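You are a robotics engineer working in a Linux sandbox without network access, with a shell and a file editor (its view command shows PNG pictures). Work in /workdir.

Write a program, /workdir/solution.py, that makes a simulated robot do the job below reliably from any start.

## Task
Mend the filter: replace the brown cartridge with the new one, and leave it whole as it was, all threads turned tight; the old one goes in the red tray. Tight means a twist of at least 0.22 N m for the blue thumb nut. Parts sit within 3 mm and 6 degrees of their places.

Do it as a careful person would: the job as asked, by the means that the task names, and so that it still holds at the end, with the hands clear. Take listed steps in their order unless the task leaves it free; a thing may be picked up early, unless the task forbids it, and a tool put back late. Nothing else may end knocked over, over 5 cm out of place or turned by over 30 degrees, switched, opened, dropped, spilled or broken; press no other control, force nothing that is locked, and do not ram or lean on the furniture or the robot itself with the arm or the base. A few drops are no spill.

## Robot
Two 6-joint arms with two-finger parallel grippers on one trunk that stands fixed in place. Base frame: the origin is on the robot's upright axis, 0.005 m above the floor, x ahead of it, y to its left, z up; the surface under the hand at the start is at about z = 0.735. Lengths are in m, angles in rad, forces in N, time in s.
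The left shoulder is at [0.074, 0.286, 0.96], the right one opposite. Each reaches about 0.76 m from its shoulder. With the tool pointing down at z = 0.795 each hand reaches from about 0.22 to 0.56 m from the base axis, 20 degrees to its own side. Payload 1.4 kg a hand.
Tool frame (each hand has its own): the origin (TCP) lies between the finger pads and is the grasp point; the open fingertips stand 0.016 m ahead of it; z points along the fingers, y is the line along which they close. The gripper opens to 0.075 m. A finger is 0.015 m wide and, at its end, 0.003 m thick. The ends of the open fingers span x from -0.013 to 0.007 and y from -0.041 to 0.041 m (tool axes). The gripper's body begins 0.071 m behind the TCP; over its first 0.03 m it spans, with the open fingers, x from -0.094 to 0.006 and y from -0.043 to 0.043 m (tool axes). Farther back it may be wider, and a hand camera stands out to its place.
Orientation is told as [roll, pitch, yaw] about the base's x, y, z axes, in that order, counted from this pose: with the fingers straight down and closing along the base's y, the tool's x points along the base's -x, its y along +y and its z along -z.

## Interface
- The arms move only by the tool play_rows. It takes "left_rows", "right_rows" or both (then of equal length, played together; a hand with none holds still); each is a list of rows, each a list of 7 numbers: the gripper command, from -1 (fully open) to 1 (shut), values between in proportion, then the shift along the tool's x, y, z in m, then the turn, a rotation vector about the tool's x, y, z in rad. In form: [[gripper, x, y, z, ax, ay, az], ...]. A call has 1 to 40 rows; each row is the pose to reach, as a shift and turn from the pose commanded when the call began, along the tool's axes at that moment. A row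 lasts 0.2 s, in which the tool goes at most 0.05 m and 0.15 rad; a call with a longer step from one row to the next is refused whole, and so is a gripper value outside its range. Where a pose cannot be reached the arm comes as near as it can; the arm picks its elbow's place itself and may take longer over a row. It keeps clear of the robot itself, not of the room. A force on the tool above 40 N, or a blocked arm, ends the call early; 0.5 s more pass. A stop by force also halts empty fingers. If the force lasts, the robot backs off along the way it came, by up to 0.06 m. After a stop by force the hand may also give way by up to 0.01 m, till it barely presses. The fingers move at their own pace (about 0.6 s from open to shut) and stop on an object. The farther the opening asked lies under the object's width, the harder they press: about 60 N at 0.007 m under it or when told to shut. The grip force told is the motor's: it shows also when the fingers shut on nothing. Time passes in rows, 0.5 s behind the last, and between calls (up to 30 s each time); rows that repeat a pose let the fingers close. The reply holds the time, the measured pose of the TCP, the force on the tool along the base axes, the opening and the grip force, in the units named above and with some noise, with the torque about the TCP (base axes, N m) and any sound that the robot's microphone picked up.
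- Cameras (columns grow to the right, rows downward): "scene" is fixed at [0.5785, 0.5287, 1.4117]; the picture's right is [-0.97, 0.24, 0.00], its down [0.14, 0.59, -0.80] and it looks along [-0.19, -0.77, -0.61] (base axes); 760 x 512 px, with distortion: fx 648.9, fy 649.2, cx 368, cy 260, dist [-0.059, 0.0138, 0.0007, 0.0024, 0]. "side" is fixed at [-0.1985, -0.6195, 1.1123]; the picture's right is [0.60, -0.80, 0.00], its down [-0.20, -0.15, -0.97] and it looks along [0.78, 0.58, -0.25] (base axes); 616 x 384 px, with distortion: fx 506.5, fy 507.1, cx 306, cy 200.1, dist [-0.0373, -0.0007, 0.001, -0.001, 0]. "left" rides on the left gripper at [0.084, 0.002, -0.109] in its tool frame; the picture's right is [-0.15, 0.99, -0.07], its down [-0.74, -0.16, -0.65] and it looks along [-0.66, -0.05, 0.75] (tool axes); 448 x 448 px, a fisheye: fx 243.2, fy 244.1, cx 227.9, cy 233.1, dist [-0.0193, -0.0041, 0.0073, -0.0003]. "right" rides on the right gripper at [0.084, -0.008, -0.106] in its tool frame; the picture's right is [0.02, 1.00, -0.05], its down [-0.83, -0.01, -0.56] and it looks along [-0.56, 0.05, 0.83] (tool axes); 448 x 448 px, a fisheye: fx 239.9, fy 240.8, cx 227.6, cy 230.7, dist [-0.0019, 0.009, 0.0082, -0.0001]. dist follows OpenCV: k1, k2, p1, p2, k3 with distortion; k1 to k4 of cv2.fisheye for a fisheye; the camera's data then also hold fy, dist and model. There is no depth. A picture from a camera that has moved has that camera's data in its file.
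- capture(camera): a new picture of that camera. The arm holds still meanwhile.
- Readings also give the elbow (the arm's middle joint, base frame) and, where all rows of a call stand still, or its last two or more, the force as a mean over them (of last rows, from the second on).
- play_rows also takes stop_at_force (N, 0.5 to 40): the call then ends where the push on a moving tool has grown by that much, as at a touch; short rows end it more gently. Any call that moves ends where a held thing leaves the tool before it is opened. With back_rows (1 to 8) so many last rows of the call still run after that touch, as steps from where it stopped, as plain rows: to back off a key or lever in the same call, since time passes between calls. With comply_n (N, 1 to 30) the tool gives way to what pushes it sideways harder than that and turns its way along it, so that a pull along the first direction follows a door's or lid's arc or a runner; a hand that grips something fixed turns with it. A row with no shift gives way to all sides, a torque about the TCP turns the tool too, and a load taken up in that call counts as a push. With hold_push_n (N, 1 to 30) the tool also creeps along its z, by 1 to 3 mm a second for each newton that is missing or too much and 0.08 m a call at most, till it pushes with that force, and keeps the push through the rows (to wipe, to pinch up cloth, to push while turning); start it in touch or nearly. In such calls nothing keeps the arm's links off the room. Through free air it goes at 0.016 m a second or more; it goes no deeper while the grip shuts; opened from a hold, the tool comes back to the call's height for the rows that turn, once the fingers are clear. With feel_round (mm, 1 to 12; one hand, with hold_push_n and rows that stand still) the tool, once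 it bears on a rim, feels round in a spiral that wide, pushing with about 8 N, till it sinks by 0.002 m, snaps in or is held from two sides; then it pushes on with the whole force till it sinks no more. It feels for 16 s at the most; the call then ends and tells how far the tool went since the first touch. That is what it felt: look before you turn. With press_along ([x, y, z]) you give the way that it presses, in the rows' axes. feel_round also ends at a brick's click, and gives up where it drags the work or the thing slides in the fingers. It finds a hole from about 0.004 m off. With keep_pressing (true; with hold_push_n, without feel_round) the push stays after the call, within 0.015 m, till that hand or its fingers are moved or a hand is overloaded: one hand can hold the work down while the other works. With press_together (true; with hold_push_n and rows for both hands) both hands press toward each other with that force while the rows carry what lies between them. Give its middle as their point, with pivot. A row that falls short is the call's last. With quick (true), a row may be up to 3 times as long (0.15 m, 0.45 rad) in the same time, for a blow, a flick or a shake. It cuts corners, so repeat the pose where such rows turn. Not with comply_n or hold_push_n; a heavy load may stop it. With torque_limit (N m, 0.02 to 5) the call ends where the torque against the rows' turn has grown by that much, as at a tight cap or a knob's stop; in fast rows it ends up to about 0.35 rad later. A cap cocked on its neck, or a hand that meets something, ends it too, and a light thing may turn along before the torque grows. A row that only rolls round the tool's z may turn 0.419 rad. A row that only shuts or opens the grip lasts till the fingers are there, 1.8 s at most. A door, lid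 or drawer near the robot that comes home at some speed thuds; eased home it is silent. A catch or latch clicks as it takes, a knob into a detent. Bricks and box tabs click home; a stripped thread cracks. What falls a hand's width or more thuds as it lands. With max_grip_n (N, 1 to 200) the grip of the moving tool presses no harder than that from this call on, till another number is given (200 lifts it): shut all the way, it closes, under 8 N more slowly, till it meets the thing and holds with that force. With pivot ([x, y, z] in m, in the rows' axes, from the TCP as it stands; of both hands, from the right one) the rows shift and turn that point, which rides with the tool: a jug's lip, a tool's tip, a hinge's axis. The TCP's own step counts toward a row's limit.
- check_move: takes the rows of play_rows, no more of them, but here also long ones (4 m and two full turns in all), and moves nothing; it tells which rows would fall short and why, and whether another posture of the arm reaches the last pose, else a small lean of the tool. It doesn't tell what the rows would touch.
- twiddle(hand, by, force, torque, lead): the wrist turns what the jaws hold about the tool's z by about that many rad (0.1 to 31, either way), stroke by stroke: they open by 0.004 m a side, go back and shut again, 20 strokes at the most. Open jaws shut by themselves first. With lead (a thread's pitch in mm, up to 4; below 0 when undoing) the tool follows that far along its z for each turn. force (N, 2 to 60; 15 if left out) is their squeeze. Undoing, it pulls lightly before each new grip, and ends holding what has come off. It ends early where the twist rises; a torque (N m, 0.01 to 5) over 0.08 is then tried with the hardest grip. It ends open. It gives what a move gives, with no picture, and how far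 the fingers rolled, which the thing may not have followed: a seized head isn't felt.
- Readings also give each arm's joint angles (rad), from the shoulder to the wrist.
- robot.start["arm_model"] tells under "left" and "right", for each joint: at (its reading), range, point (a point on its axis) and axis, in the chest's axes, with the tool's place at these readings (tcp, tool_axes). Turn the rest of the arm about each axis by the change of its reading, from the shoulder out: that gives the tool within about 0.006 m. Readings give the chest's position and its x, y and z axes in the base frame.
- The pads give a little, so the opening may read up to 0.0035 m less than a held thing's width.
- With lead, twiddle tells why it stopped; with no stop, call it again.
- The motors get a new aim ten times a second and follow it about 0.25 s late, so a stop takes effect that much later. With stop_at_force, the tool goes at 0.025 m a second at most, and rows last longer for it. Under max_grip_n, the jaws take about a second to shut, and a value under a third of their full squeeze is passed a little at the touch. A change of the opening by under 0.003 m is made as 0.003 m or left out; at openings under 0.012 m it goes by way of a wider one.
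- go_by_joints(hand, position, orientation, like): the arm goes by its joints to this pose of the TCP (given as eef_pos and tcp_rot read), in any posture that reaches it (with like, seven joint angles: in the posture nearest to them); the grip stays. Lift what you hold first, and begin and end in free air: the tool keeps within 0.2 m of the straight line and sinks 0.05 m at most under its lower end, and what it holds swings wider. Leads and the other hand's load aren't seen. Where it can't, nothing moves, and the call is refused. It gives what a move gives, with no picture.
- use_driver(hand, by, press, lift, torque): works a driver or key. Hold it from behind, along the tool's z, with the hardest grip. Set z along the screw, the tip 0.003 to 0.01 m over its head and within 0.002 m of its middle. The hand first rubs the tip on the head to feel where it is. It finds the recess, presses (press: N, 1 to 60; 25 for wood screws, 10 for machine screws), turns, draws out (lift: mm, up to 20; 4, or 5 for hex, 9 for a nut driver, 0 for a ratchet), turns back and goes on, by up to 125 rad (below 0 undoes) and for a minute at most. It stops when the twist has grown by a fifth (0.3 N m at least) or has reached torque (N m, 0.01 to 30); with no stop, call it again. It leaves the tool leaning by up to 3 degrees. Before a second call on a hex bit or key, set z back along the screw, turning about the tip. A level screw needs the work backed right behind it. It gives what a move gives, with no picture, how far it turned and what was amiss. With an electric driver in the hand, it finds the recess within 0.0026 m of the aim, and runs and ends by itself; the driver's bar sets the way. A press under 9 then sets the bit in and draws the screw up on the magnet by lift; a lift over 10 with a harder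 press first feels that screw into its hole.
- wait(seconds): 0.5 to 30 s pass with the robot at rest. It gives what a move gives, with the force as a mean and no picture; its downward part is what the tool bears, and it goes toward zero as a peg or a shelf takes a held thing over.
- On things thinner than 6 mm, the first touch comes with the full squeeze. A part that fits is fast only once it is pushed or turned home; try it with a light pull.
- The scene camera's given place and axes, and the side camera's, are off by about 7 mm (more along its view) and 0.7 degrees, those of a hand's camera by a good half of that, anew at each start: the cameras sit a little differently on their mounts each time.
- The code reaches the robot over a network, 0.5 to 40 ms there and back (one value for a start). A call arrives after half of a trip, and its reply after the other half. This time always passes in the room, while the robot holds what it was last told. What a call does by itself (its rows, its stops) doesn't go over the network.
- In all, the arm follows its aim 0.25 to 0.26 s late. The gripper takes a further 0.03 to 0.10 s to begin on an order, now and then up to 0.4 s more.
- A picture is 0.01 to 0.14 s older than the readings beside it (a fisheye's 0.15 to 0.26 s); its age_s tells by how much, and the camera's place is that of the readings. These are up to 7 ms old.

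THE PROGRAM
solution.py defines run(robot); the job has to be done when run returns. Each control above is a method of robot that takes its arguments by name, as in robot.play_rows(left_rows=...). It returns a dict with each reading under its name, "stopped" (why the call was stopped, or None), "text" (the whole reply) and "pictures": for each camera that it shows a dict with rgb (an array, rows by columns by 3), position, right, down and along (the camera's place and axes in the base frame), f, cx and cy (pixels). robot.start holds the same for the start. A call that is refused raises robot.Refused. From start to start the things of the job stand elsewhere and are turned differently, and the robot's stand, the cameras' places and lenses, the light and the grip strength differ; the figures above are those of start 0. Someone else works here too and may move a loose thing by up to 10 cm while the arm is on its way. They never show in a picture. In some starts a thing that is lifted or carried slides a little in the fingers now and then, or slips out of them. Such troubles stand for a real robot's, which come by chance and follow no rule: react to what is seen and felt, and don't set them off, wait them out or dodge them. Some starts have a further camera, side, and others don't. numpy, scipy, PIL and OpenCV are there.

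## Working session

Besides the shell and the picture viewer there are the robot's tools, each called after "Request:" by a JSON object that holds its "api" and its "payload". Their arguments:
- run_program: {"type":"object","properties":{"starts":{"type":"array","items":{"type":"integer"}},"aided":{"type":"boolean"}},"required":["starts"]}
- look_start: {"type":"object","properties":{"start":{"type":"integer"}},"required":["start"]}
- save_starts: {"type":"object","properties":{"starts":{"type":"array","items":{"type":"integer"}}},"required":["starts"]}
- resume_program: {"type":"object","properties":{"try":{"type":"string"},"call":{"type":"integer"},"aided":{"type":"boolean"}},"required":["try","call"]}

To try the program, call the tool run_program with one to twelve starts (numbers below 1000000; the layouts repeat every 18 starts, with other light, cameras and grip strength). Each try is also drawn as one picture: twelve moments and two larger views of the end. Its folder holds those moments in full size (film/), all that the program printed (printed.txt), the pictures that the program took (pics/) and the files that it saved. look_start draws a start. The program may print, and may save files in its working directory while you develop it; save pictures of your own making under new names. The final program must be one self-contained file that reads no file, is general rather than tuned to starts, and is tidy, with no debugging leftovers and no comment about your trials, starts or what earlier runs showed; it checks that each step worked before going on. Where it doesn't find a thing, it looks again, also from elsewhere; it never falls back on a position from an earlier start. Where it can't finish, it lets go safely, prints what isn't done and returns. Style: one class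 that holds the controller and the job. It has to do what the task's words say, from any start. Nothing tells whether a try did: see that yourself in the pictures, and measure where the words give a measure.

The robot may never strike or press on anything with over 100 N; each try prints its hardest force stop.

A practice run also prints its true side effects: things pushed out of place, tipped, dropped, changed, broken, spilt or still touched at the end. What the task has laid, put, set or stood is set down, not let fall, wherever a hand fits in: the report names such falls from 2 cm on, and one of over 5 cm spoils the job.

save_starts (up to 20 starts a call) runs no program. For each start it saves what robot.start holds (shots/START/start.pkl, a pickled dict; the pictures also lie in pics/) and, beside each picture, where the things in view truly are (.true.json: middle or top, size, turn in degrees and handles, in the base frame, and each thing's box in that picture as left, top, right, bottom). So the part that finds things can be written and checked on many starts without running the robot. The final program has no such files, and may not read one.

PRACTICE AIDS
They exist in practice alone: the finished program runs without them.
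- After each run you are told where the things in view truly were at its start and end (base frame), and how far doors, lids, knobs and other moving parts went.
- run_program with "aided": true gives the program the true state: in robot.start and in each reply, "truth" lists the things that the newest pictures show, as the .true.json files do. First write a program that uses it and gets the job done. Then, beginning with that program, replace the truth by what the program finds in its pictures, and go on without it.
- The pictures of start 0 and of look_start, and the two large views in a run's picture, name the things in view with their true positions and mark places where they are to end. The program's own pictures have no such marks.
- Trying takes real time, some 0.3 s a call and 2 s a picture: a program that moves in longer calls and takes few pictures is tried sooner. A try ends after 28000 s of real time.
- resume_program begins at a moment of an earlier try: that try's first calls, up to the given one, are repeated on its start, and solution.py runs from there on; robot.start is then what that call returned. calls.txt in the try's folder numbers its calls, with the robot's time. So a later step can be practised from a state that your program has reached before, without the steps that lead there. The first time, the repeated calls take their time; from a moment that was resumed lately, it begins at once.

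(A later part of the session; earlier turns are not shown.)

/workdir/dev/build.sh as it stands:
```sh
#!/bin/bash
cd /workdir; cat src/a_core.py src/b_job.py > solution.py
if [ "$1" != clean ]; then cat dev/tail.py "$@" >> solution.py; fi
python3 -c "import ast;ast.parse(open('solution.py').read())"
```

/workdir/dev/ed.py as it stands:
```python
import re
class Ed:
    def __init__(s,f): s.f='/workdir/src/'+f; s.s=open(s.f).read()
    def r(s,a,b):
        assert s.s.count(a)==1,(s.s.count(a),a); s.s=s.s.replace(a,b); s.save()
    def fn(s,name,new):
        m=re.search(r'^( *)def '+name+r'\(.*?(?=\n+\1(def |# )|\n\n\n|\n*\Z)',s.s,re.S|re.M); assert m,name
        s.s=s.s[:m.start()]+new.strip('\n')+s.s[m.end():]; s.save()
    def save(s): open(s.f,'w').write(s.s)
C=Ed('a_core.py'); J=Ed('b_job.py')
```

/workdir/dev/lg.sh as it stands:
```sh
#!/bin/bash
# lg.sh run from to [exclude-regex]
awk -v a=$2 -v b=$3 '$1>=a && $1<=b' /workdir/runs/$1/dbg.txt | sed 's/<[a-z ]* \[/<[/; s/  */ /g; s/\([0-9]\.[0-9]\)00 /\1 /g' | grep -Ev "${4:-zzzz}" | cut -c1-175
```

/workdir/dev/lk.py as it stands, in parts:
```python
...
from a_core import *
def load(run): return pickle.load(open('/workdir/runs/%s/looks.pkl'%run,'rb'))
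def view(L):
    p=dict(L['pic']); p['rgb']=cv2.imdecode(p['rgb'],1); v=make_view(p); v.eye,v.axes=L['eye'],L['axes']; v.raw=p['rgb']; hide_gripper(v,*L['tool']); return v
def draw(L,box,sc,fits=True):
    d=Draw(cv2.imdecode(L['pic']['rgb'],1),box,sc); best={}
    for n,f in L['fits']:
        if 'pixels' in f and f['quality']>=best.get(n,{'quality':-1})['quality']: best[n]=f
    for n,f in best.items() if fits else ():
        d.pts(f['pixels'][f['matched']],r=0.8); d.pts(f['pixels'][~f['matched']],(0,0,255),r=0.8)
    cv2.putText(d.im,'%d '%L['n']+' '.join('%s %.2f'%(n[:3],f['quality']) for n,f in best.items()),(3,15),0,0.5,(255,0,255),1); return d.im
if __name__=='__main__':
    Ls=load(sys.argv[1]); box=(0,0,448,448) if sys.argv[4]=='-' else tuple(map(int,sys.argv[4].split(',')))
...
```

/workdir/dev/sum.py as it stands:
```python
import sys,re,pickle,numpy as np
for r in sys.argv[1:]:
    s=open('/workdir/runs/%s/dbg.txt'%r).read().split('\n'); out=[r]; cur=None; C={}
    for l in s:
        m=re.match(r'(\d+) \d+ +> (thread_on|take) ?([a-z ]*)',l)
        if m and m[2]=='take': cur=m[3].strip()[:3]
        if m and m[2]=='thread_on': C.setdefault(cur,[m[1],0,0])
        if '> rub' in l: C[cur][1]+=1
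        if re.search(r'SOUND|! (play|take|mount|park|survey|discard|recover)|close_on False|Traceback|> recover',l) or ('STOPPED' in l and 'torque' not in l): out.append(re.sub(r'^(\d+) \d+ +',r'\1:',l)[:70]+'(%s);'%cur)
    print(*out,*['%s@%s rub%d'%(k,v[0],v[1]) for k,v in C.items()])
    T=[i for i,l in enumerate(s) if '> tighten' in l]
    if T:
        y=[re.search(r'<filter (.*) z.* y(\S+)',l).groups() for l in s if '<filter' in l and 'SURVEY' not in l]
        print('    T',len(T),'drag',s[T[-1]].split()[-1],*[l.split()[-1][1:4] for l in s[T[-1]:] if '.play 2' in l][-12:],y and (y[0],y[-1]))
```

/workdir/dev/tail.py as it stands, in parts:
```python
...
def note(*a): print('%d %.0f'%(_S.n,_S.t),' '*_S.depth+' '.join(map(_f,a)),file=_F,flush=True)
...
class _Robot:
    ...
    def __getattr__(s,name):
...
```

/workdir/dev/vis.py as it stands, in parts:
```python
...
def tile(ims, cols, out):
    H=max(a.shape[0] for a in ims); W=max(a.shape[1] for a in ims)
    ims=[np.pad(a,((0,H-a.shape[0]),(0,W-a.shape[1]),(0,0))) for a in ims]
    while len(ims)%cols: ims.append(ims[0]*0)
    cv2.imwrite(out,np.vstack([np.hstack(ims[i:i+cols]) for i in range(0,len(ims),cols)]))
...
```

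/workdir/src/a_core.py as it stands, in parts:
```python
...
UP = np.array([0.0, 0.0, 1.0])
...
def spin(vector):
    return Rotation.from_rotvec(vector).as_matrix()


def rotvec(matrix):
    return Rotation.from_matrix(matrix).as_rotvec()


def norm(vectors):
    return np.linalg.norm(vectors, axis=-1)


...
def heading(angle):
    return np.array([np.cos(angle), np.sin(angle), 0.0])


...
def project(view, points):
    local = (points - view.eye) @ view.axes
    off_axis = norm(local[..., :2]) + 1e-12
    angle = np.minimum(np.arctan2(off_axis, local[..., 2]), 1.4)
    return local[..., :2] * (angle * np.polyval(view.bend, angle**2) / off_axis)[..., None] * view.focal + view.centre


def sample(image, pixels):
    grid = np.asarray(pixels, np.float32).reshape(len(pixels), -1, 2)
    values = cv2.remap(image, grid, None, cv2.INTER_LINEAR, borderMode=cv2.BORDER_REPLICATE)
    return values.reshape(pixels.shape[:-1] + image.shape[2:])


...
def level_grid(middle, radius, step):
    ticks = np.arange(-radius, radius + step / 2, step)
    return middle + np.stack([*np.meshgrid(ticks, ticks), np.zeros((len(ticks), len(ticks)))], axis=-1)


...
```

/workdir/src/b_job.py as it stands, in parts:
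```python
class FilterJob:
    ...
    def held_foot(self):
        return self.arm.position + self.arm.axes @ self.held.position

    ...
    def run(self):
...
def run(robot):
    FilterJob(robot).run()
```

```bash
cd /workdir && dev/lg.sh 020_start17 430 920 'play|spot|set_jaws|sight|over_rod' | head -70
```

```text
432 495 > recover flask
434 498 > seek flask
440 507 SEEK flask [179.6 526.8 754.2] [19.7 98.0 0.1] <[0.19, 0.573] z[0.723, 0.802] y-10.0 t90>
440 507 > turn_over flask
442 512 > close_on flask 1.373 0.0 (0.045 0.022 0.008 0.000)
452 520 < close_on True
454 524 > stand [263.0 447.5 727.1] -1.117
458 536 watch flask [35.6 -0.5 31.9] lean 0.0 <[0.266, 0.447] z[0.758, 0.843] y-152.0 t87>
459 538 > lower [279.0 415.7 767.0] M 0.025
464 542 < lower True
464 542 > let_go
467 546 > seek flask
474 559 SEEK flask [241.1 505.8 752.1] [43.9 -89.9 0.4] <[0.265, 0.448] z[0.722, 0.802] y-154.0 t90>
474 559 > turn_over flask
476 568 > close_on flask -1.117 -0.610 (0.045 0.022 0.008 0.000)
490 579 < close_on True
492 583 > stand [283.0 477.5 727.1] 1.370
496 594 watch flask [72.1 0.2 59.4] lean 55.004 <[0.283, 0.474] z[0.771, 0.881] y28.0 t2>
497 596 > lower [281.7 470.3 828.2] M 0.025
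502 600 < lower True
502 600 > let_go
505 604 > seek flask
512 615 SEEK flask [284.4 481.1 723.4] [0.0 0.0 100.0] <[0.282, 0.475] z[0.734, 0.842] y28.0 t0>
512 615 > shift flask . [431.2 447.3 754.0]
512 615 > take flask [431.2 447.3 754.0]
512 615 > best_grip flask [284.4 481.1 723.4] [431.2 447.3 754.0]
512 615 < best_grip (0.273 1.028 0.175)
514 619 > close_on flask 1.028 0.175 (0.022 0.008 0.000)
522 626 < close_on True
524 628 watch flask [11.3 0.5 92.7] lean 10.076 <[0.281, 0.474] z[0.755, 0.863] y28.0 t0>
524 628 > mount
524 628 > thread_on 0.901 0.026
528 634 watch flask [11.3 0.5 92.7] lean 10.049 <[0.429, 0.447] z[0.91, 1.018] y21.0 t0>
530 636 watch flask [11.4 0.6 92.7] lean 9.980 <[0.432, 0.448] z[0.904, 1.013] y21.0 t1>
541 644 > lower [429.1 442.4 881.9] M 0.038
561 659 < lower True
562 659 > let_go
566 663 END real 202.477
```

```bash
cd /workdir && cat > dev/x6.py <<'E'

def _main(job):
    rng=np.random.default_rng(int(abs(job.robot.start['left_eef_pos'][0]*1e4+job.robot.start['right_eef_pos'][1]*1e7))+_SEED)
    real=job.robot.__getattr__('play_rows'); st=SimpleNamespace(held=None,z=None,done=set())
    def play_rows(**kw):
        h=job.held; key=job.arm.side+'_rows'
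        if h and h.name not in job.stack and h.name not in job.fallen and h.name not in job.places:
            if h is not st.held:
                tag=(h.name,'new cartridge' in job.stack); st.held=h
                st.z=job.arm.position[2]+rng.uniform(0.03,0.08) if tag not in st.done and rng.random()<_P.get(h.name,0.5) else None; st.done.add(tag)
            if st.z:
                zs=[(job.arm.position+job.arm.axes@r[1:4])[2] for r in kw[key]]
                k=next((i for i,z in enumerate(zs) if z>st.z),None)
                if k is not None:
                    st.z=None; rows=kw[key][:k+1]; r=np.array(rows[-1])
                    free=norm((job.held_foot()-job.places['filter'])[:2])>0.03
                    if free and rng.random()<0.7:
                        s=rng.choice([-1,1]); 
                        for i in range(4): r[4:]=rotvec(spin(r[4:])@spin([0,0.13*s,0])); rows.append(r.tolist())
                    r[0]=-1; rows+=[r.tolist()]*3
                    rep=dict(real(**{key:rows})); rep['stopped']='the held thing left the tool'; note('DROP',h.name,free)
                    return rep
        return real(**kw)
    job.robot.play_rows=play_rows
    job.run()
_SEED=0; _P={'nut':0.35,'washer':0.35,'flask':0.6,'old cartridge':0.7,'new cartridge':0.8,'plate':0.4}
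E
dev/build.sh dev/x6.py; sed -i "s/SOUND|! (play|take|mount|park|survey|discard|recover)|close_on False|Traceback|> recover/SOUND|! (take|mount|park|survey|discard|recover)|close_on False|Traceback|DROP|> turn_over|> feel_on/" dev/sum.py
```

```text
(no output)
```

Request:
{"api": "run_program", "payload": {"starts": [24,25,26,27,28,29,30,31], "aided": true}}

```text
start 24: the program ran to its end; ended at 1702 s after 1280 calls; force stops 0; side effects: none; picture: runs/021_start24/film.png
truly, at the start (base frame, m): white filter base middle [0.412, 0.098, 0.81], turned -104.0 degrees; new cartridge middle [0.563, 0.327, 0.775], turned 98.0 degrees; orange pressure plate middle [0.403, 0.112, 0.851], turned -104.0 degrees; clear flask middle [0.403, 0.112, 0.812], turned -104.0 degrees; black sealing washer middle [0.403, 0.112, 0.871], turned -104.0 degrees; blue thumb nut middle [0.403, 0.112, 0.889], turned -104.0 degrees; brown cartridge middle [0.403, 0.112, 0.801], turned -104.0 degrees; scrap top [0.48, -0.12, 0.736], turned -90.0 degrees; red tray middle [0.48, -0.12, 0.746], turned -90.0 degrees; binder clip middle [0.272, 0.281, 0.741], turned -72.0 degrees
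truly, at the end (base frame, m): white filter base middle [0.412, 0.098, 0.81], turned -104.0 degrees; new cartridge middle [0.403, 0.111, 0.801], turned 104.0 degrees; orange pressure plate middle [0.402, 0.112, 0.851], turned -108.0 degrees; clear flask middle [0.402, 0.111, 0.812], turned -109.0 degrees; black sealing washer middle [0.403, 0.112, 0.871], turned -140.0 degrees; blue thumb nut middle [0.385, 0.302, 0.746], turned -4.0 degrees; brown cartridge middle [0.492, -0.13, 0.779], turned -98.0 degrees; scrap top [0.48, -0.12, 0.736], turned -90.0 degrees; binder clip middle [0.272, 0.281, 0.741], turned -72.0 degrees
Trying again, because the flask slipped out of the fingers.
Trying again, because the old cartridge slipped out of the fingers.
Trying again, because the new cartridge slipped out of the fingers.
Trying again, because the washer slipped out of the fingers.
Trying again, because the nut slipped out of the fingers.
Trying again, because the nut could not be stood upright.
Trying again, because the nut could not be stood upright.
Trying again, because the nut could not be gripped.
Stopped, because the nut could not be gripped. Not done: fit the nut.

start 25: the program ran to its end; ended at 1008 s after 565 calls; force stops 0; side effects: none; picture: runs/021_start25/film.png
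truly, at the start (base frame, m): white filter base middle [0.522, 0.332, 0.808], turned -115.0 degrees; new cartridge middle [0.349, 0.531, 0.773], turned 56.0 degrees; orange pressure plate middle [0.515, 0.347, 0.849], turned -115.0 degrees; clear flask middle [0.515, 0.347, 0.81], turned -115.0 degrees; black sealing washer middle [0.515, 0.347, 0.869], turned -115.0 degrees; blue thumb nut middle [0.515, 0.347, 0.887], turned -115.0 degrees; brown cartridge middle [0.515, 0.347, 0.799], turned -115.0 degrees; scrap top [0.506, -0.071, 0.734], turned -76.0 degrees; red tray middle [0.506, -0.071, 0.744], turned -76.0 degrees; binder clip middle [0.163, 0.195, 0.739], turned -15.0 degrees
truly, at the end (base frame, m): white filter base middle [0.521, 0.332, 0.808], turned -114.0 degrees; new cartridge middle [0.349, 0.531, 0.773], turned 56.0 degrees; orange pressure plate middle [0.515, 0.347, 0.849], turned -114.0 degrees; clear flask middle [0.515, 0.347, 0.81], turned -114.0 degrees; black sealing washer middle [0.514, 0.347, 0.869], turned -114.0 degrees; blue thumb nut middle [0.605, 0.457, 0.744], turned 176.0 degrees; brown cartridge middle [0.515, 0.347, 0.799], turned -114.0 degrees; scrap top [0.506, -0.071, 0.734], turned -76.0 degrees
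Trying again, because the nut slipped out of the fingers.
Trying again, because the nut could not be stood upright.
Trying again, because the nut could not be stood upright.
Trying again, because the nut could not be stood upright.
Stopped, because the nut could not be stood upright. Not done: take off the nut; take off the washer; take off the flask; take off the plate; put the old cartridge in the tray; fit the new cartridge; fit the plate; fit the flask; fit the washer; fit the nut.

start 26: the program ran to its end; ended at 925 s after 813 calls; force stops 0; side effects: none; picture: runs/021_start26/film.png
truly, at the start (base frame, m): white filter base middle [0.436, 0.29, 0.823], turned -137.0 degrees; new cartridge middle [0.696, 0.281, 0.788], turned 141.0 degrees; orange pressure plate middle [0.435, 0.307, 0.864], turned -137.0 degrees; clear flask middle [0.435, 0.307, 0.825], turned -137.0 degrees; black sealing washer middle [0.435, 0.307, 0.884], turned -137.0 degrees; blue thumb nut middle [0.435, 0.307, 0.903], turned -115.0 degrees; brown cartridge middle [0.435, 0.307, 0.814], turned -137.0 degrees; scrap top [0.502, -0.007, 0.749], turned -137.0 degrees; binder clip middle [0.233, 0.182, 0.754], turned -108.0 degrees; red tray middle [0.502, -0.007, 0.759], turned -137.0 degrees
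truly, at the end (base frame, m): white filter base middle [0.436, 0.291, 0.823], turned -138.0 degrees; new cartridge middle [0.436, 0.307, 0.814], turned 103.0 degrees; orange pressure plate middle [0.435, 0.308, 0.864], turned -144.0 degrees; clear flask middle [0.435, 0.307, 0.825], turned -138.0 degrees; black sealing washer middle [0.435, 0.308, 0.884], turned -140.0 degrees; blue thumb nut middle [0.435, 0.307, 0.902], turned 177.0 degrees; brown cartridge middle [0.506, -0.008, 0.792], turned -112.0 degrees; scrap top [0.502, -0.007, 0.749], turned -137.0 degrees
Trying again, because the flask slipped out of the fingers.
Trying again, because the plate slipped out of the fingers.
The filter is mended and the old cartridge is in the tray.

start 27: the program ran to its end; ended at 69 s after 34 calls; force stops 0; side effects: none; picture: runs/021_start27/film.png
truly, at the start (base frame, m): white filter base middle [0.464, 0.116, 0.819], turned -117.0 degrees; new cartridge middle [0.589, 0.207, 0.784], turned 155.0 degrees; orange pressure plate middle [0.458, 0.131, 0.861], turned -117.0 degrees; clear flask middle [0.458, 0.131, 0.822], turned -117.0 degrees; black sealing washer middle [0.458, 0.131, 0.881], turned -117.0 degrees; blue thumb nut middle [0.458, 0.131, 0.899], turned -117.0 degrees; brown cartridge middle [0.458, 0.131, 0.81], turned -117.0 degrees; scrap top [0.554, -0.248, 0.746], turned -110.0 degrees; binder clip middle [0.308, 0.078, 0.75], turned -43.0 degrees; red tray middle [0.554, -0.248, 0.756], turned -110.0 degrees
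truly, at the end (base frame, m): white filter base middle [0.464, 0.116, 0.819], turned -117.0 degrees; new cartridge middle [0.589, 0.207, 0.784], turned 155.0 degrees; orange pressure plate middle [0.458, 0.131, 0.861], turned -117.0 degrees; clear flask middle [0.458, 0.131, 0.822], turned -117.0 degrees; black sealing washer middle [0.458, 0.131, 0.881], turned -117.0 degrees; blue thumb nut middle [0.458, 0.131, 0.899], turned -117.0 degrees; brown cartridge middle [0.458, 0.131, 0.81], turned -117.0 degrees; scrap top [0.554, -0.248, 0.746], turned -110.0 degrees
Stopped, because the red tray is not to be seen. Not done: find the things; take off the nut; take off the washer; take off the flask; take off the plate; put the old cartridge in the tray; fit the new cartridge; fit the plate; fit the flask; fit the washer; fit the nut.

start 28: the program ran to its end; ended at 66 s after 34 calls; force stops 0; side effects: none; picture: runs/021_start28/film.png
truly, at the start (base frame, m): white filter base middle [0.439, 0.211, 0.813], turned -87.0 degrees; new cartridge middle [0.479, 0.42, 0.778], turned 97.0 degrees; orange pressure plate middle [0.426, 0.221, 0.855], turned -87.0 degrees; clear flask middle [0.426, 0.221, 0.816], turned -87.0 degrees; black sealing washer middle [0.426, 0.221, 0.875], turned -87.0 degrees; blue thumb nut middle [0.426, 0.221, 0.895], turned -144.0 degrees; brown cartridge middle [0.426, 0.221, 0.804], turned -87.0 degrees; scrap top [0.485, -0.154, 0.74], turned -92.0 degrees; red tray middle [0.485, -0.154, 0.75], turned -92.0 degrees; binder clip middle [0.194, 0.102, 0.744], turned -110.0 degrees
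truly, at the end (base frame, m): white filter base middle [0.439, 0.211, 0.813], turned -87.0 degrees; new cartridge middle [0.479, 0.42, 0.778], turned 97.0 degrees; orange pressure plate middle [0.426, 0.221, 0.855], turned -87.0 degrees; clear flask middle [0.426, 0.221, 0.816], turned -87.0 degrees; black sealing washer middle [0.426, 0.221, 0.875], turned -87.0 degrees; blue thumb nut middle [0.426, 0.221, 0.895], turned -144.0 degrees; brown cartridge middle [0.426, 0.221, 0.804], turned -87.0 degrees; scrap top [0.485, -0.154, 0.74], turned -92.0 degrees
Stopped, because the red tray is not to be seen. Not done: find the things; take off the nut; take off the washer; take off the flask; take off the plate; put the old cartridge in the tray; fit the new cartridge; fit the plate; fit the flask; fit the washer; fit the nut.

start 29: the program ran to its end; ended at 1259 s after 919 calls; force stops 0; side effects: none; picture: runs/021_start29/film.png
truly, at the start (base frame, m): white filter base middle [0.509, 0.174, 0.823], turned -157.0 degrees; new cartridge middle [0.348, 0.213, 0.788], turned -118.0 degrees; orange pressure plate middle [0.514, 0.19, 0.864], turned -157.0 degrees; clear flask middle [0.514, 0.19, 0.825], turned -157.0 degrees; black sealing washer middle [0.514, 0.19, 0.884], turned -157.0 degrees; blue thumb nut middle [0.514, 0.19, 0.904], turned 94.0 degrees; brown cartridge middle [0.514, 0.19, 0.814], turned -157.0 degrees; scrap top [0.553, -0.051, 0.749], turned -88.0 degrees; binder clip middle [0.275, 0.283, 0.754], turned -79.0 degrees; red tray middle [0.553, -0.051, 0.759], turned -88.0 degrees
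truly, at the end (base frame, m): white filter base middle [0.509, 0.174, 0.823], turned -157.0 degrees; new cartridge middle [0.394, 0.36, 0.766], turned -148.0 degrees; orange pressure plate middle [0.47, 0.406, 0.753], turned -129.0 degrees; clear flask middle [0.422, 0.067, 0.799], turned -90.0 degrees; black sealing washer middle [0.342, 0.098, 0.75], turned -179.0 degrees; blue thumb nut middle [0.445, 0.328, 0.758], turned 172.0 degrees; brown cartridge middle [0.563, -0.059, 0.792], turned -98.0 degrees; scrap top [0.553, -0.051, 0.749], turned -88.0 degrees; binder clip middle [0.275, 0.282, 0.754], turned -80.0 degrees
Trying again, because the old cartridge slipped out of the fingers.
Trying again, because the new cartridge slipped out of the fingers.
Trying again, because the new cartridge could not be stood upright.
Trying again, because the new cartridge could not be stood upright.
Trying again, because the new cartridge could not be stood upright.
Stopped, because the new cartridge could not be stood upright. Not done: fit the new cartridge; fit the plate; fit the flask; fit the washer; fit the nut.

start 30: the program ran to its end; ended at 716 s after 582 calls; force stops 0; side effects: none; picture: runs/021_start30/film.png
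truly, at the start (base frame, m): white filter base middle [0.468, 0.324, 0.814], turned -120.0 degrees; new cartridge middle [0.562, 0.144, 0.779], turned 72.0 degrees; orange pressure plate middle [0.462, 0.34, 0.855], turned -120.0 degrees; clear flask middle [0.462, 0.34, 0.816], turned -120.0 degrees; black sealing washer middle [0.462, 0.34, 0.875], turned -120.0 degrees; blue thumb nut middle [0.462, 0.34, 0.894], turned 71.0 degrees; brown cartridge middle [0.462, 0.34, 0.805], turned -120.0 degrees; scrap top [0.466, -0.189, 0.74], turned -77.0 degrees; red tray middle [0.466, -0.189, 0.75], turned -77.0 degrees; binder clip middle [0.249, 0.144, 0.745], turned -42.0 degrees
truly, at the end (base frame, m): white filter base middle [0.468, 0.324, 0.814], turned -120.0 degrees; new cartridge middle [0.418, 0.227, 0.757], turned -157.0 degrees; orange pressure plate middle [0.381, 0.541, 0.744], turned -75.0 degrees; clear flask middle [0.385, 0.173, 0.79], turned -107.0 degrees; black sealing washer middle [0.454, 0.498, 0.741], turned -98.0 degrees; blue thumb nut middle [0.373, 0.466, 0.749], turned -32.0 degrees; brown cartridge middle [0.482, -0.221, 0.783], turned 44.0 degrees; scrap top [0.466, -0.189, 0.74], turned -77.0 degrees; binder clip middle [0.249, 0.144, 0.745], turned -42.0 degrees; leaflet middle [0.816, 0.272, 0.869], turned -89.0 degrees
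Trying again, because the plate slipped out of the fingers.
Trying again, because the old cartridge slipped out of the fingers.
Trying again, because the new cartridge slipped out of the fingers.
Trying again, because the new cartridge slipped out of the fingers.
CRASH s = cv2.remap(image, grid, None, cv2.INTER_LINEAR, borderMode=cv2.BORDER_REPLICATE)
cv2.error: OpenCV(4.12.0) /io/opencv/modules/imgproc/src/imgwarp.cpp:1713: error: (-215:Assertion failed) dst.cols < SHRT_MAX && dst.rows < SHRT_MAX && src.cols < SHRT_MAX && src.rows < SHRT_MAX in function 'remap'

start 31: the program ran to its end; ended at 1327 s after 1093 calls; force stops 0; side effects: none; picture: runs/021_start31/film.png
truly, at the start (base frame, m): white filter base middle [0.49, 0.226, 0.809], turned -23.0 degrees; new cartridge middle [0.501, 0.426, 0.774], turned 177.0 degrees; orange pressure plate middle [0.475, 0.219, 0.85], turned -23.0 degrees; clear flask middle [0.475, 0.219, 0.811], turned -23.0 degrees; black sealing washer middle [0.475, 0.219, 0.87], turned -23.0 degrees; blue thumb nut middle [0.475, 0.219, 0.888], turned 124.0 degrees; brown cartridge middle [0.475, 0.219, 0.8], turned -23.0 degrees; scrap top [0.489, -0.186, 0.735], turned -107.0 degrees; red tray middle [0.489, -0.186, 0.745], turned -107.0 degrees; binder clip middle [0.258, 0.129, 0.74], turned -40.0 degrees
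truly, at the end (base frame, m): white filter base middle [0.49, 0.226, 0.809], turned -23.0 degrees; new cartridge middle [0.474, 0.219, 0.8], turned -133.0 degrees; orange pressure plate middle [0.475, 0.219, 0.85], turned -21.0 degrees; clear flask middle [0.475, 0.22, 0.811], turned -66.0 degrees; black sealing washer middle [0.475, 0.219, 0.87], turned -22.0 degrees; blue thumb nut middle [0.475, 0.219, 0.888], turned 130.0 degrees; brown cartridge middle [0.507, -0.211, 0.778], turned -57.0 degrees; scrap top [0.489, -0.186, 0.735], turned -107.0 degrees
Trying again, because the flask slipped out of the fingers.
Trying again, because the old cartridge slipped out of the fingers.
Trying again, because the new cartridge slipped out of the fingers.
Trying again, because the flask slipped out of the fingers.
Trying again, because the flask slipped out of the fingers.
The filter is mended and the old cartridge is in the tray.
```

```bash
cd /workdir; cat > dev/t6.py <<'E'
from lk import *
ims=[]
for run in sys.argv[1:]:
    Ls=load(run)[8:15]
    for L in Ls:
        v=view(L); t=L['truth'].get('tray'); c=np.array(t['centre'])
        px=project(v,c[None]); g=level_grid(c,0.04,0.01); col=sample(v.log,project(v,g)).reshape(-1,3); cl=sample(v.clear,project(v,g)).ravel()>0.9
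        if cl.sum()>20:
            m=np.median(col[cl],axis=0); print(run,L['n'],px.round(),cl.mean().round(2),(np.exp(m)-12).round(),round(m[0]-m[1],2),round((m[1]-m[2])/(m[0]-m[1]),2))
            ims.append(draw(L,(0,0,448,448),0.8,False))
tile(ims[:12],4,'/workdir/pics/o.png')
E
cd dev && python3 t6.py 021_start27 021_start28
```

```text
021_start27 22 [[119. 197.]] 1.0 [116.  42.  26.] 0.87 0.4
021_start27 24 [[289. 193.]] 0.85 [122.  43.  27.] 0.9 0.39
021_start27 26 [[226. 158.]] 1.0 [122.  43.  26.] 0.9 0.4
021_start27 32 [[400. 157.]] 1.0 [123.  42.  26.] 0.91 0.38
021_start28 22 [[ 71. 177.]] 1.0 [118.  42.  27.] 0.88 0.37
021_start28 24 [[218. 189.]] 1.0 [127.  47.  31.] 0.85 0.37
021_start28 26 [[151. 139.]] 1.0 [117.  43.  29.] 0.85 0.36
021_start28 32 [[318. 160.]] 1.0 [121.  43.  27.] 0.88 0.39
```

View /workdir/pics/o.png

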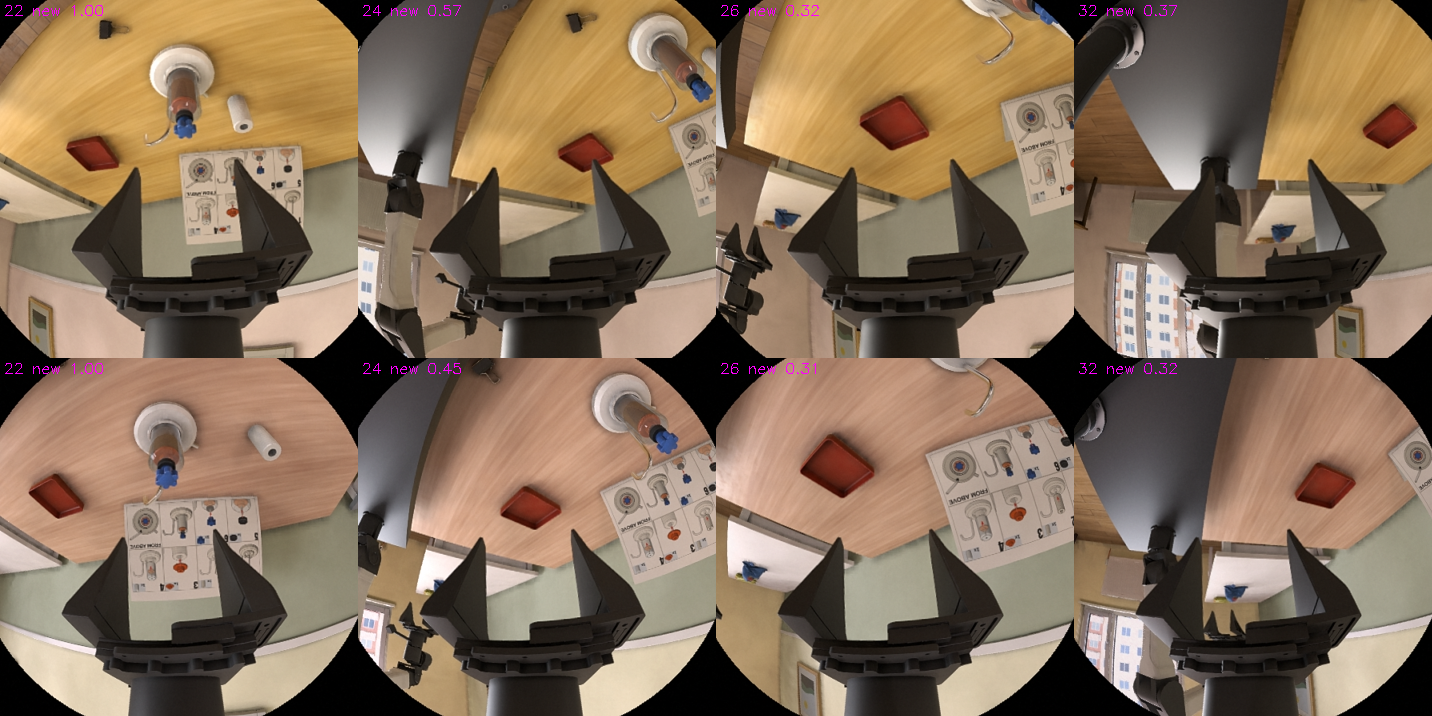

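```bash
cd /workdir && cat > dev/t7.py <<'E'
from lk import *
import os
def allruns():
    R={}
    for r in sorted(os.listdir('/workdir/runs')):
        p='/workdir/runs/%s/dbg.txt'%r
        if r>='013' and os.path.exists(p) and open(p).readline().startswith('0 0 > run') and os.path.exists(p.replace('dbg.txt','looks.pkl')): R[int(r.split('start')[1])]=r
    return [R[k] for k in sorted(R)]
if __name__=='__main__':
  for run in allruns():
    T=[];B=[];W=[]
    for L in load(run)[8:13]:
        t=L['truth'].get('tray') or L['truth'].get('scrap')
        if not t: continue
        v=view(L); c=np.array(t['centre']); f=L['places']['filter']
        for out,g in((T,level_grid(c,0.035,0.01)),(B,np.array([[c+0.14*heading(a) for a in np.arange(0,6.3,0.1)]])),(W,np.array([[f+0.026*UP+0.048*heading(a) for a in np.arange(0,6.3,0.1)]]))):
            col=sample(v.log,project(v,g)).reshape(-1,3); cl=sample(v.clear,project(v,g)).ravel()>0.9; out+=list(col[cl])
    print(run,*[(-np.diff(np.median(x,axis=0))).round(2) for x in(T,B,W)])
E
cd dev && python3 t7.py
```

```text
014_start0 [0.69 0.21] [0.16 0.25] [0.   0.06]
014_start1 [0.84 0.13] [0.09 0.6 ] [0.04 0.22]
016_start2 [0.85 0.05] [0.18 0.32] [0.04 0.06]
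016_start3 [1.06 0.02] [0.16 0.49] [0.08 0.09]
016_start4 [0.83 0.23] [0.21 0.42] [0.04 0.11]
014_start5 [0.89 0.26] [0.12 0.35] [-0.02  0.14]
016_start6 [0.85 0.12] [0.23 0.34] [0.09 0.04]
016_start7 [ 0.83 -0.06] [0.18 0.1 ] [0.01 0.  ]
016_start8 [0.97 0.16] [0.14 0.32] [0.03 0.05]
016_start9 [0.77 0.26] [0.14 0.65] [-0.    0.12]
016_start10 [0.82 0.11] [0.05 0.33] [-0.08  0.08]
017_start11 [0.85 0.1 ] [0.13 0.54] [0.02 0.08]
017_start12 [0.87 0.06] [0.18 0.51] [0.09 0.15]
017_start13 [0.95 0.09] [0.28 0.39] [0.06 0.06]
014_start14 [0.78 0.19] [0.29 0.33] [0.03 0.12]
017_start15 [1.05 0.13] [0.2  0.73] [0.08 0.15]
017_start16 [0.84 0.15] [0.16 0.59] [0.02 0.1 ]
017_start17 [0.96 0.22] [0.21 0.29] [0.06 0.07]
017_start18 [0.85 0.12] [0.25 0.41] [0.04 0.13]
017_start19 [1.01 0.08] [0.21 0.41] [0.11 0.06]
017_start20 [0.93 0.09] [0.17 0.68] [0.07 0.14]
017_start21 [0.8  0.12] [0.17 0.34] [0.02 0.13]
017_start22 [0.74 0.12] [0.1  0.29] [-0.01  0.05]
017_start23 [0.93 0.3 ] [0.17 0.65] [0.08 0.05]
021_start24 [0.97 0.19] [0.16 0.37] [0.08 0.06]
021_start25 [0.83 0.1 ] [0.1  0.43] [0.05 0.18]
021_start26 [0.81 0.13] [0.17 0.37] [0.05 0.11]
021_start27 [0.89 0.34] [0.25 0.6 ] [0.1 0.1]
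021_start28 [0.87 0.31] [0.24 0.18] [0.08 0.05]
021_start29 [0.87 0.08] [0.32 0.32] [0.13 0.12]
021_start30 [0.96 0.06] [0.28 0.22] [0.06 0.08]
021_start31 [0.99 0.14] [0.39 0.29] [0.14 0.  ]
```

```bash
cd /workdir && PYTHONPATH=dev python3 - <<'E'
from ed import *
C.fn('red_tray','''
def red_tray(view, middle, radius):
    """The middle of the red tray's underside, if the view shows most of it within radius of middle."""
    step = 0.004
    grid = level_grid(middle, radius, step)
    pixels = project(view, grid + 0.022 * UP)
    red, green, blue = np.moveaxis(sample(view.log, pixels), -1, 0)
    seen, redness = sample(view.clear, pixels) > 0.9, red - green
    best, tray = 0.25, None
    for least in (0.35, 0.45, 0.55, 0.65):
        mask = cv2.morphologyEx((seen & (redness > least) & (green - blue < 0.7 * redness)).astype(np.uint8),
                                cv2.MORPH_OPEN, np.ones((3, 3)))
        mask = cv2.morphologyEx(mask, cv2.MORPH_CLOSE, np.ones((9, 9)))
        for patch in cv2.findContours(mask, cv2.RETR_EXTERNAL, cv2.CHAIN_APPROX_SIMPLE)[0]:
            centre, sides, _ = cv2.minAreaRect(patch)
            if min(sides) * step > 0.1 and max(sides) * step < 0.2:
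                inside = cv2.fillPoly(np.zeros_like(mask), [patch], 1)
                around = cv2.dilate(inside, np.ones((15, 15))) - inside
                if (seen & (around > 0)).sum() > 0.4 * around.sum():
                    contrast = np.median(redness[seen & (inside > 0)]) - np.median(redness[seen & (around > 0)])
                    merit = contrast * cv2.contourArea(patch) / np.prod(sides)
                    if merit > best:
                        best, tray = merit, grid[0, 0] + step * np.r_[centre, 0]
    return tray
''')
E
cat > dev/t8.py <<'E'
from t7 import *
for run in allruns():
    o=[]; Ls=load(run)
    ft=[int(l.split()[0])+1 for l in open('/workdir/runs/%s/dbg.txt'%run) if '> find_tray' in l]
    for L in Ls[8:13]+[L for L in Ls if L['n'] in ft]:
        t=L['truth'].get('tray') or L['truth'].get('scrap')
        if not t: continue
        v=view(L); c=np.array(t['centre']); near=L['n'] in ft
        r=red_tray(v,L['places']['tray'],0.24) if near else red_tray(v,L['places']['filter'],0.8)
        vis=sample(v.clear,project(v,level_grid(c,0.06,0.01))).mean()
        o.append(('*' if near else '')+('-(%.1f)'%vis if r is None else '%d'%(1000*norm((r-c)[:2]))))
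    print(run,*o)
E
cd dev && python3 t8.py
```

```text
014_start0 -(0.0) 14 11 12 13 *9
014_start1 -(0.0) 2 13 -(0.0) -(0.5) *20
016_start2 -(0.0) 8 6 9 -(0.4) *5
016_start3 -(0.0) 7 5 -(0.0) 774 *11
016_start4 -(0.0) 7 3 -(0.2) -(0.0) *10
014_start5 -(0.2) 16 23 20 18 *22
016_start6 19 7 15 -(0.4) -(0.4) *14
016_start7 -(0.0) 16 12 17 -(0.0) *12
016_start8 -(0.0) 15 18 18 -(0.8) *21
016_start9 31 12 13 -(0.1) 9 *5
016_start10 -(0.0) 4 8 -(0.3) -(0.1) *11
017_start11 -(0.1) 8 14 7 6 *19
017_start12 -(0.0) 30 8 -(0.0) -(0.2) *24
017_start13 -(0.0) 4 22 -(0.3) -(0.0) *29
014_start14 -(0.0) -(0.0) 13 -(0.1) 8 *11
017_start15 -(0.0) 14 13 -(0.2) -(0.2) *15
017_start16 -(0.0) 8 9 -(0.0) 14 *19
017_start17 -(0.0) 4 6 -(0.5) -(0.3) *5
017_start18 -(0.0) 15 13 34 19
017_start19 -(0.0) 10 15 -(0.0) -(0.3) *17
017_start20 -(0.4) 8 5 15 -(0.5) *6
017_start21 -(0.0) 7 6 -(0.1) -(0.2) *14
017_start22 -(0.0) 6 3 -(0.4) -(0.2) *9
017_start23 -(0.2) 16 22 19 18 *24
021_start24 -(0.3) 7 14 -(0.4) -(0.4) *17 *16
021_start25 -(0.0) 17 13 -(0.0) -(0.2)
021_start26 -(0.0) 17 21 18 -(0.4) *22 *23
021_start27 -(0.0) 9 11 5 -(0.0)
021_start28 -(0.0) 2 6 5 -(0.0)
021_start29 -(0.1) 9 16 10 5 *16 *17
021_start30 -(0.0) -(0.1) 9 -(0.0) -(0.0) *30 *-(0.1)
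021_start31 -(0.0) 8 21 -(0.0) -(0.0) *32 *-(0.1)
```

```bash
cd /workdir && python3 dev/sum.py 021_start26 021_start31 021_start30 | cut -c1-900; for r in 24 25 29; do echo == $r; grep -n "SEEK\|DROP\|close_on False\|> stand \[" runs/021_start$r/dbg.txt | sed 's/^[0-9]*://; s/  */ /g; s/<[a-z ]* \[/<[/' | awk '/DROP (nut|new)/{p=1} p' | head -14 | cut -c1-140; done
```

```text
021_start26 216:DROP flask False(fla); 216:! take RuntimeError('the flask slipped out of the fingers')(fla); 218:> feel_on_rod flask(fla); 381:< close_on False(new); 457:SOUND heard thud(pla); 457:DROP plate True(pla); 457:! mount RuntimeError('the plate slipped out of the fingers')(pla); new@398 rub0 pla@456 rub0 fla@540 rub0 was@596 rub0 nut@646 rub0
    T 2 drag 0.050 .27 .25 .32 .32 .35 .42 .41 .41 .39 .44 .47 0.0 (('[0.436, 0.29]', '-137.0'), ('[0.436, 0.291]', '-138.0'))
021_start31 238:DROP flask False(fla); 238:! take RuntimeError('the flask slipped out of the fingers')(fla); 240:> feel_on_rod flask(fla); 374:DROP old cartridge False(old); 374:! take RuntimeError('the old cartridge slipped out of the fingers'(old); 376:> feel_on_rod old cartridge(old); 477:DROP new cartridge True(new); 477:! mount RuntimeError('the new cartridge slipped out of the fingers(new); 486:> turn_over new cartridge(new); 489:< close_on False(new); 496:> turn_over new cartridge(new); 510:< close_on False(new); 516:> turn_over new cartridge(new); 667:< close_on False(fla); 681:DROP flask True(fla); 681:! mount RuntimeError('the flask slipped out of the fingers')(fla); 689:> turn_over flask(fla); 705:STOPPED stopped in row 6 (left hand): the held thing left the tool(fla); 705:! recover RuntimeError('the flask slipped out of the fingers')(fla); 714:> turn_over flask(fla); 752:> tu
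    T 1 drag 0.050 .39 .36 .32 .36 .35 .38 .41 .42 .44 .44 .41 0.0 (('[0.49, 0.226]', '-23.0'), ('[0.49, 0.226]', '-23.0'))
021_start30 265:DROP plate False(pla); 265:! park RuntimeError('the plate slipped out of the fingers')(pla); 267:> feel_on_rod plate(pla); 355:DROP old cartridge False(old); 355:! take RuntimeError('the old cartridge slipped out of the fingers'(old); 357:> feel_on_rod old cartridge(old); 456:DROP new cartridge True(new); 456:! take RuntimeError('the new cartridge slipped out of the fingers'(new); 465:> turn_over new cartridge(new); 503:> turn_over new cartridge(new); 543:> turn_over new cartridge(new); 563:STOPPED stopped in row 7 (left hand): the held thing left the tool(new); 563:SOUND heard thud, thud(new); 563:! recover RuntimeError('the new cartridge slipped out of the finge(new); 571:> turn_over new cartridge(new); 582:! recover error("OpenCV(4.12.0) /io/opencv/modules/imgproc/src/img(new); 582:Traceback (most recent call last):(new);
== 24
466 547 DROP new cartridge True
475 561 SEEK new cartridge [600.1 302.2 744.5] [-66.1 -75.1 -0.4] <[0.561, 0.267] z[0.726, 0.78] y140.0 t90>
494 582 > stand [383.2 460.2 724.1] 0.460
514 612 SEEK new cartridge [349.7 445.1 745.4] [90.2 43.1 -0.4] <[0.379, 0.455] z[0.726, 0.78] y116.0 t90>
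533 632 > stand [353.2 390.2 724.1] 1.520
554 667 SEEK new cartridge [356.9 349.9 746.0] [5.4 99.9 -0.4] <[0.351, 0.386] z[0.726, 0.78] y178.0 t90>
573 689 > stand [293.2 -79.8 724.1] -1.195
592 723 SEEK new cartridge [297.5 -86.5 729.6] [0.0 0.0 100.0] <[0.29, -0.08] z[0.732, 0.817] y94.0 t180>
644 775 < close_on False
784 904 DROP washer True
793 918 SEEK washer [366.1 288.4 724.4] [0.0 0.0 100.0] <[0.403, 0.267] z[0.747, 0.757] y-78.0 t1>
862 984 DROP nut True
871 999 SEEK nut [250.8 39.5 747.1] [0.0 -0.0 -100.0] <[0.239, 0.046] z[0.732, 0.758] y174.0 t180>
889 1021 > stand [323.2 -9.8 724.1] -0.867
== 25
193 244 DROP nut False
226 282 SEEK nut [614.5 456.7 729.9] [-18.9 98.2 0.0] <[0.605, 0.457] z[0.718, 0.77] y176.0 t63>
232 297 < close_on False
238 307 SEEK nut [613.5 456.4 731.3] [-20.3 97.9 -0.0] <[0.605, 0.457] z[0.718, 0.77] y176.0 t63>
244 323 < close_on False
250 333 SEEK nut [613.5 456.3 731.7] [-19.0 98.2 -0.1] <[0.605, 0.457] z[0.718, 0.77] y176.0 t63>
256 349 < close_on False
262 359 SEEK nut [613.9 457.0 731.1] [-19.8 98.0 -0.1] <[0.605, 0.457] z[0.718, 0.77] y176.0 t63>
268 374 < close_on False
274 384 SEEK nut [614.3 457.2 730.1] [-18.3 98.3 -0.0] <[0.605, 0.457] z[0.718, 0.77] y176.0 t63>
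280 399 < close_on False
286 409 SEEK nut [613.8 456.9 730.4] [-18.6 98.3 -0.0] <[0.605, 0.457] z[0.718, 0.77] y176.0 t63>
292 424 < close_on False
298 434 SEEK nut [613.6 455.5 731.9] [-22.2 97.5 -0.1] <[0.605, 0.457] z[0.718, 0.77] y176.0 t63>
== 29
402 470 DROP new cartridge True
411 485 SEEK new cartridge [426.0 322.8 753.6] [-51.5 85.7 -0.2] <[0.394, 0.36] z[0.745, 0.786] y-148.0 t90>
423 504 < close_on False
429 512 SEEK new cartridge [426.3 323.3 753.6] [-51.7 85.6 -0.2] <[0.394, 0.36] z[0.745, 0.786] y-148.0 t90>
441 531 < close_on False
447 539 SEEK new cartridge [425.8 322.5 753.9] [-51.1 85.9 -0.3] <[0.394, 0.36] z[0.745, 0.786] y-148.0 t90>
461 560 < close_on False
467 568 SEEK new cartridge [426.7 323.3 752.2] [-50.9 86.1 -0.3] <[0.394, 0.36] z[0.745, 0.786] y-148.0 t90>
479 587 < close_on False
485 595 SEEK new cartridge [426.2 322.8 753.4] [-51.2 85.9 -0.1] <[0.394, 0.36] z[0.745, 0.786] y-148.0 t90>
497 614 < close_on False
503 622 SEEK new cartridge [426.1 323.0 753.5] [-51.9 85.5 -0.2] <[0.394, 0.36] z[0.745, 0.786] y-148.0 t90>
515 641 < close_on False
521 649 SEEK new cartridge [426.4 323.1 752.9] [-51.5 85.7 -0.2] <[0.394, 0.36] z[0.745, 0.786] y-148.0 t90>
```

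```bash
cd /workdir && dev/lg.sh 021_start29 411 423 'spot' ; echo; dev/lg.sh 021_start30 543 582 'spot|set_jaws' | head -60
```

```text
411 485 SEEK new cartridge [426.0 322.8 753.6] [-51.5 85.7 -0.2] <[0.394, 0.36] z[0.745, 0.786] y-148.0 t90>
411 485 > turn_over new cartridge
412 490 .play 21 [385.1 391.0 944.9] w 64.0 F [-0.8, -1.9, -0.8] Mz 0.010
413 492 .play 9 [386.4 391.8 826.6] w 64.0 F [-0.3, 0.2, 0.7] Mz 0.020
413 492 > close_on new cartridge -1.030 0.720 (0.045 0.022 0.008 0.000)
414 492 sight new cartridge p=[420.6 317.9 755.2] q=0.858 s=0.893 tilt[-29.7 49.0] <[0.394, 0.36] z[0.745, 0.786] y-148.0 t90>
415 494 .play 5 [378.9 385.7 801.3] w 64.0 F [-1.1, 0.2, 0.5] Mz -0.010
416 494 sight new cartridge p=[420.6 316.7 757.8] q=0.764 s=0.896 tilt[-29.9 48.9] <[0.394, 0.36] z[0.745, 0.786] y-148.0 t90>
417 495 .play 5 [379.4 383.7 781.2] w 64.0 F [-0.9, 0.5, 0.1] Mz 0.000
418 495 sight new cartridge p=[420.6 315.8 758.2] q=0.614 s=0.682 tilt[-30.2 48.7] <[0.394, 0.36] z[0.745, 0.786] y-148.0 t90>
419 497 .play 4 [378.9 382.9 767.2] w 64.0 F [0.3, 0.8, 0.9] Mz 0.020
421 501 .play 13 [378.7 382.2 941.4] w 64.0 F [0.0, 0.0, -0.3] Mz 0.010
422 504 .play 15 [329.0 310.9 1057.5] w 64.0 F [-0.6, 0.9, -1.0] Mz 0.010
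423 504 sight new cartridge p=[432.1 322.1 749.3] q=0.729 s=0.607 tilt[-29.4 49.2] <[0.394, 0.36] z[0.745, 0.786] y-148.0 t90>
423 504 < close_on False
423 504 > seek new cartridge

543 662 SEEK new cartridge [467.6 155.5 753.4] [-25.6 -96.7 0.1] <[0.46, 0.121] z[0.728, 0.786] y-16.0 t90>
543 662 > turn_over new cartridge
544 668 .play 24 [448.4 82.7 945.9] w 64.2 F [0.8, -0.5, 0.8] Mz 0.010
545 670 .play 9 [447.8 83.3 829.7] w 64.2 F [-1.7, 1.8, 0.3] Mz 0.020
545 670 > close_on new cartridge -1.830 -0.610 (0.045 0.022 0.008 0.000)
546 670 sight new cartridge p=[464.0 160.1 753.0] q=1.0 s=0.989 tilt[-15.4 -55.2] <[0.46, 0.121] z[0.728, 0.786] y-16.0 t90>
547 672 .play 5 [444.3 88.1 802.7] w 64.2 F [-0.7, -1.2, 0.2] Mz -0.010
548 672 sight new cartridge p=[463.8 160.5 752.5] q=1.0 s=0.949 tilt[-15.2 -55.2] <[0.46, 0.121] z[0.728, 0.786] y-16.0 t90>
549 673 .play 5 [443.2 89.6 779.0] w 64.2 F [-1.2, -0.2, 0.6] Mz -0.010
550 673 sight new cartridge p=[464.1 161.4 751.0] q=0.799 s=0.853 tilt[-14.9 -55.3] <[0.46, 0.121] z[0.728, 0.786] y-16.0 t90>
551 675 .play 4 [443.6 91.2 762.1] w 64.2 F [-2.5, 1.3, 0.4] Mz 0.030
552 675 sight new cartridge p=[463.7 160.3 752.7] q=0.896 s=0.903 tilt[-15.2 -55.2] <[0.46, 0.121] z[0.728, 0.786] y-16.0 t90>
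553 676 .play 4 [443.8 88.2 756.9] w 64.2 F [0.3, 0.1, 0.9] Mz -0.030
554 676 sight new cartridge p=[463.1 158.3 752.5] q=0.916 s=0.936 tilt[-15.5 -55.2] <[0.46, 0.121] z[0.728, 0.786] y-16.0 t90>
555 677 .play 4 [441.5 89.1 755.4] w 64.2 F [-0.5, 0.9, 0.5] Mz -0.020
556 677 sight new cartridge p=[463.1 157.9 753.1] q=0.857 s=0.948 tilt[-15.4 -55.2] <[0.46, 0.121] z[0.728, 0.786] y-16.0 t90>
557 679 .play 4 [442.5 86.5 757.0] w 64.2 F [-0.2, 0.8, -0.2] Mz 0.020
558 679 sight new cartridge p=[463.3 157.6 753.1] q=0.916 s=0.943 tilt[-15.5 -55.2] <[0.46, 0.121] z[0.728, 0.786] y-16.0 t90>
559 680 .play 4 [443.2 86.7 759.2] w 64.2 F [-0.1, -0.2, -0.2] Mz -0.010
560 682 .play 2 [443.3 86.6 760.4] w 42.2 F [0.5, -0.2, -0.9] Mz 0.000
560 682 < close_on True
561 684 .play 7 [441.2 88.6 784.3] w 42.2 F [1.3, -0.3, -2.0] Mz -0.040
562 686 .play 7 [438.8 88.9 858.9] w 42.2 F [1.9, -1.1, -0.8] Mz -0.020
562 686 > stand [342.7 238.5 730.4] -0.738
563 689 STOPPED stopped in row 7 (left hand): the held thing left the tool; the commanded pose is now the measured one
563 689 SOUND heard thud, thud
563 689 .play 11 [438.4 88.1 981.7] w 9.1 F [-2.9, 4.3, -1.7] Mz -0.030
563 689 ! stand RuntimeError('the new cartridge slipped out of the fingers')
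563 689 ! turn_over RuntimeError('the new cartridge slipped out of the fingers')
563 689 ! recover RuntimeError('the new cartridge slipped out of the fingers')
563 689 > recover new cartridge
564 691 .play 2 [438.6 88.2 981.8] w 60.4 F [0.4, 0.5, -0.2] Mz 0.010
565 693 .play 5 [438.2 88.8 999.0] w 60.4 F [0.4, 1.2, -0.9] Mz -0.010
565 693 > seek new cartridge
566 697 .play 19 [349.6 197.8 1014.1] w 60.4 F [1.5, -1.2, 0.9] Mz -0.020
568 700 .play 6 [343.1 274.6 954.5] w 60.4 F [1.0, -0.6, 1.5] Mz -0.030
570 703 .play 12 [325.5 205.6 952.7] w 60.4 F [-1.1, 1.7, -1.3] Mz -0.010
571 703 SEEK new cartridge [433.6 183.9 752.0] [-39.5 91.8 -0.4] <[0.418, 0.227] z[0.73, 0.784] y-157.0 t90>
571 703 > turn_over new cartridge
572 708 .play 18 [403.5 255.8 943.6] w 64.2 F [-2.5, -1.4, -1.1] Mz 0.020
573 710 .play 7 [404.9 257.5 824.8] w 64.2 F [0.0, -1.1, 2.0] Mz 0.070
573 710 > close_on new cartridge -1.164 0.720 (0.045 0.022 0.008 0.000)
574 710 sight new cartridge p=[431.2 185.1 753.8] q=0.953 s=0.859 tilt[-22.0 52.9] <[0.418, 0.227] z[0.73, 0.784] y-157.0 t90>
575 711 .play 5 [401.5 259.2 803.0] w 64.2 F [0.1, -1.1, 1.4] Mz 0.010
576 711 sight new cartridge p=[430.9 184.9 754.2] q=0.877 s=0.873 tilt[-21.9 52.9] <[0.418, 0.227] z[0.73, 0.784] y-157.0 t90>
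577 713 .play 5 [400.7 258.1 778.8] w 64.2 F [-0.2, 0.3, 0.4] Mz 0.030
578 713 sight new cartridge p=[429.8 182.4 754.4] q=0.678 s=0.708 tilt[-21.5 53.1] <[0.418, 0.227] z[0.73, 0.784] y-157.0 t90>
579 714 .play 4 [400.2 256.7 765.0] w 64.2 F [0.5, 1.3, 0.6] Mz 0.000
580 714 sight new cartridge p=[429.2 181.3 754.5] q=0.641 s=0.608 tilt[-21.0 53.3] <[0.418, 0.227] z[0.73, 0.784] y-157.0 t90>
581 716 .play 4 [400.1 255.7 755.2] w 64.2 F [0.5, 0.1, 0.2] Mz 0.000
582 716 ! close_on error("OpenCV(4.12.0) /io/opencv/modules/imgproc/src/imgwarp.cpp:1713: error: (-215:Assertion failed) dst.cols < SHRT_MAX && dst.rows < SHRT_MAX && src.cols
582 716 ! turn_over error("OpenCV(4.12.0) /io/opencv/modules/imgproc/src/imgwarp.cpp:1713: error: (-215:Assertion failed) dst.cols < SHRT_MAX && dst.rows < SHRT_MAX && src.col
582 716 ! recover error("OpenCV(4.12.0) /io/opencv/modules/imgproc/src/imgwarp.cpp:1713: error: (-215:Assertion failed) dst.cols < SHRT_MAX && dst.rows < SHRT_MAX && src.cols 
582 716 ! shift error("OpenCV(4.12.0) /io/opencv/modules/imgproc/src/imgwarp.cpp:1713: error: (-215:Assertion failed) dst.cols < SHRT_MAX && dst.rows < SHRT_MAX && src.cols < 
582 716 ! run error("OpenCV(4.12.0) /io/opencv/modules/imgproc/src/imgwarp.cpp:1713: error: (-215:Assertion failed) dst.cols < SHRT_MAX && dst.rows < SHRT_MAX && src.cols < SH
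582 716 Traceback (most recent call last):
582 716 END real 953.537
```

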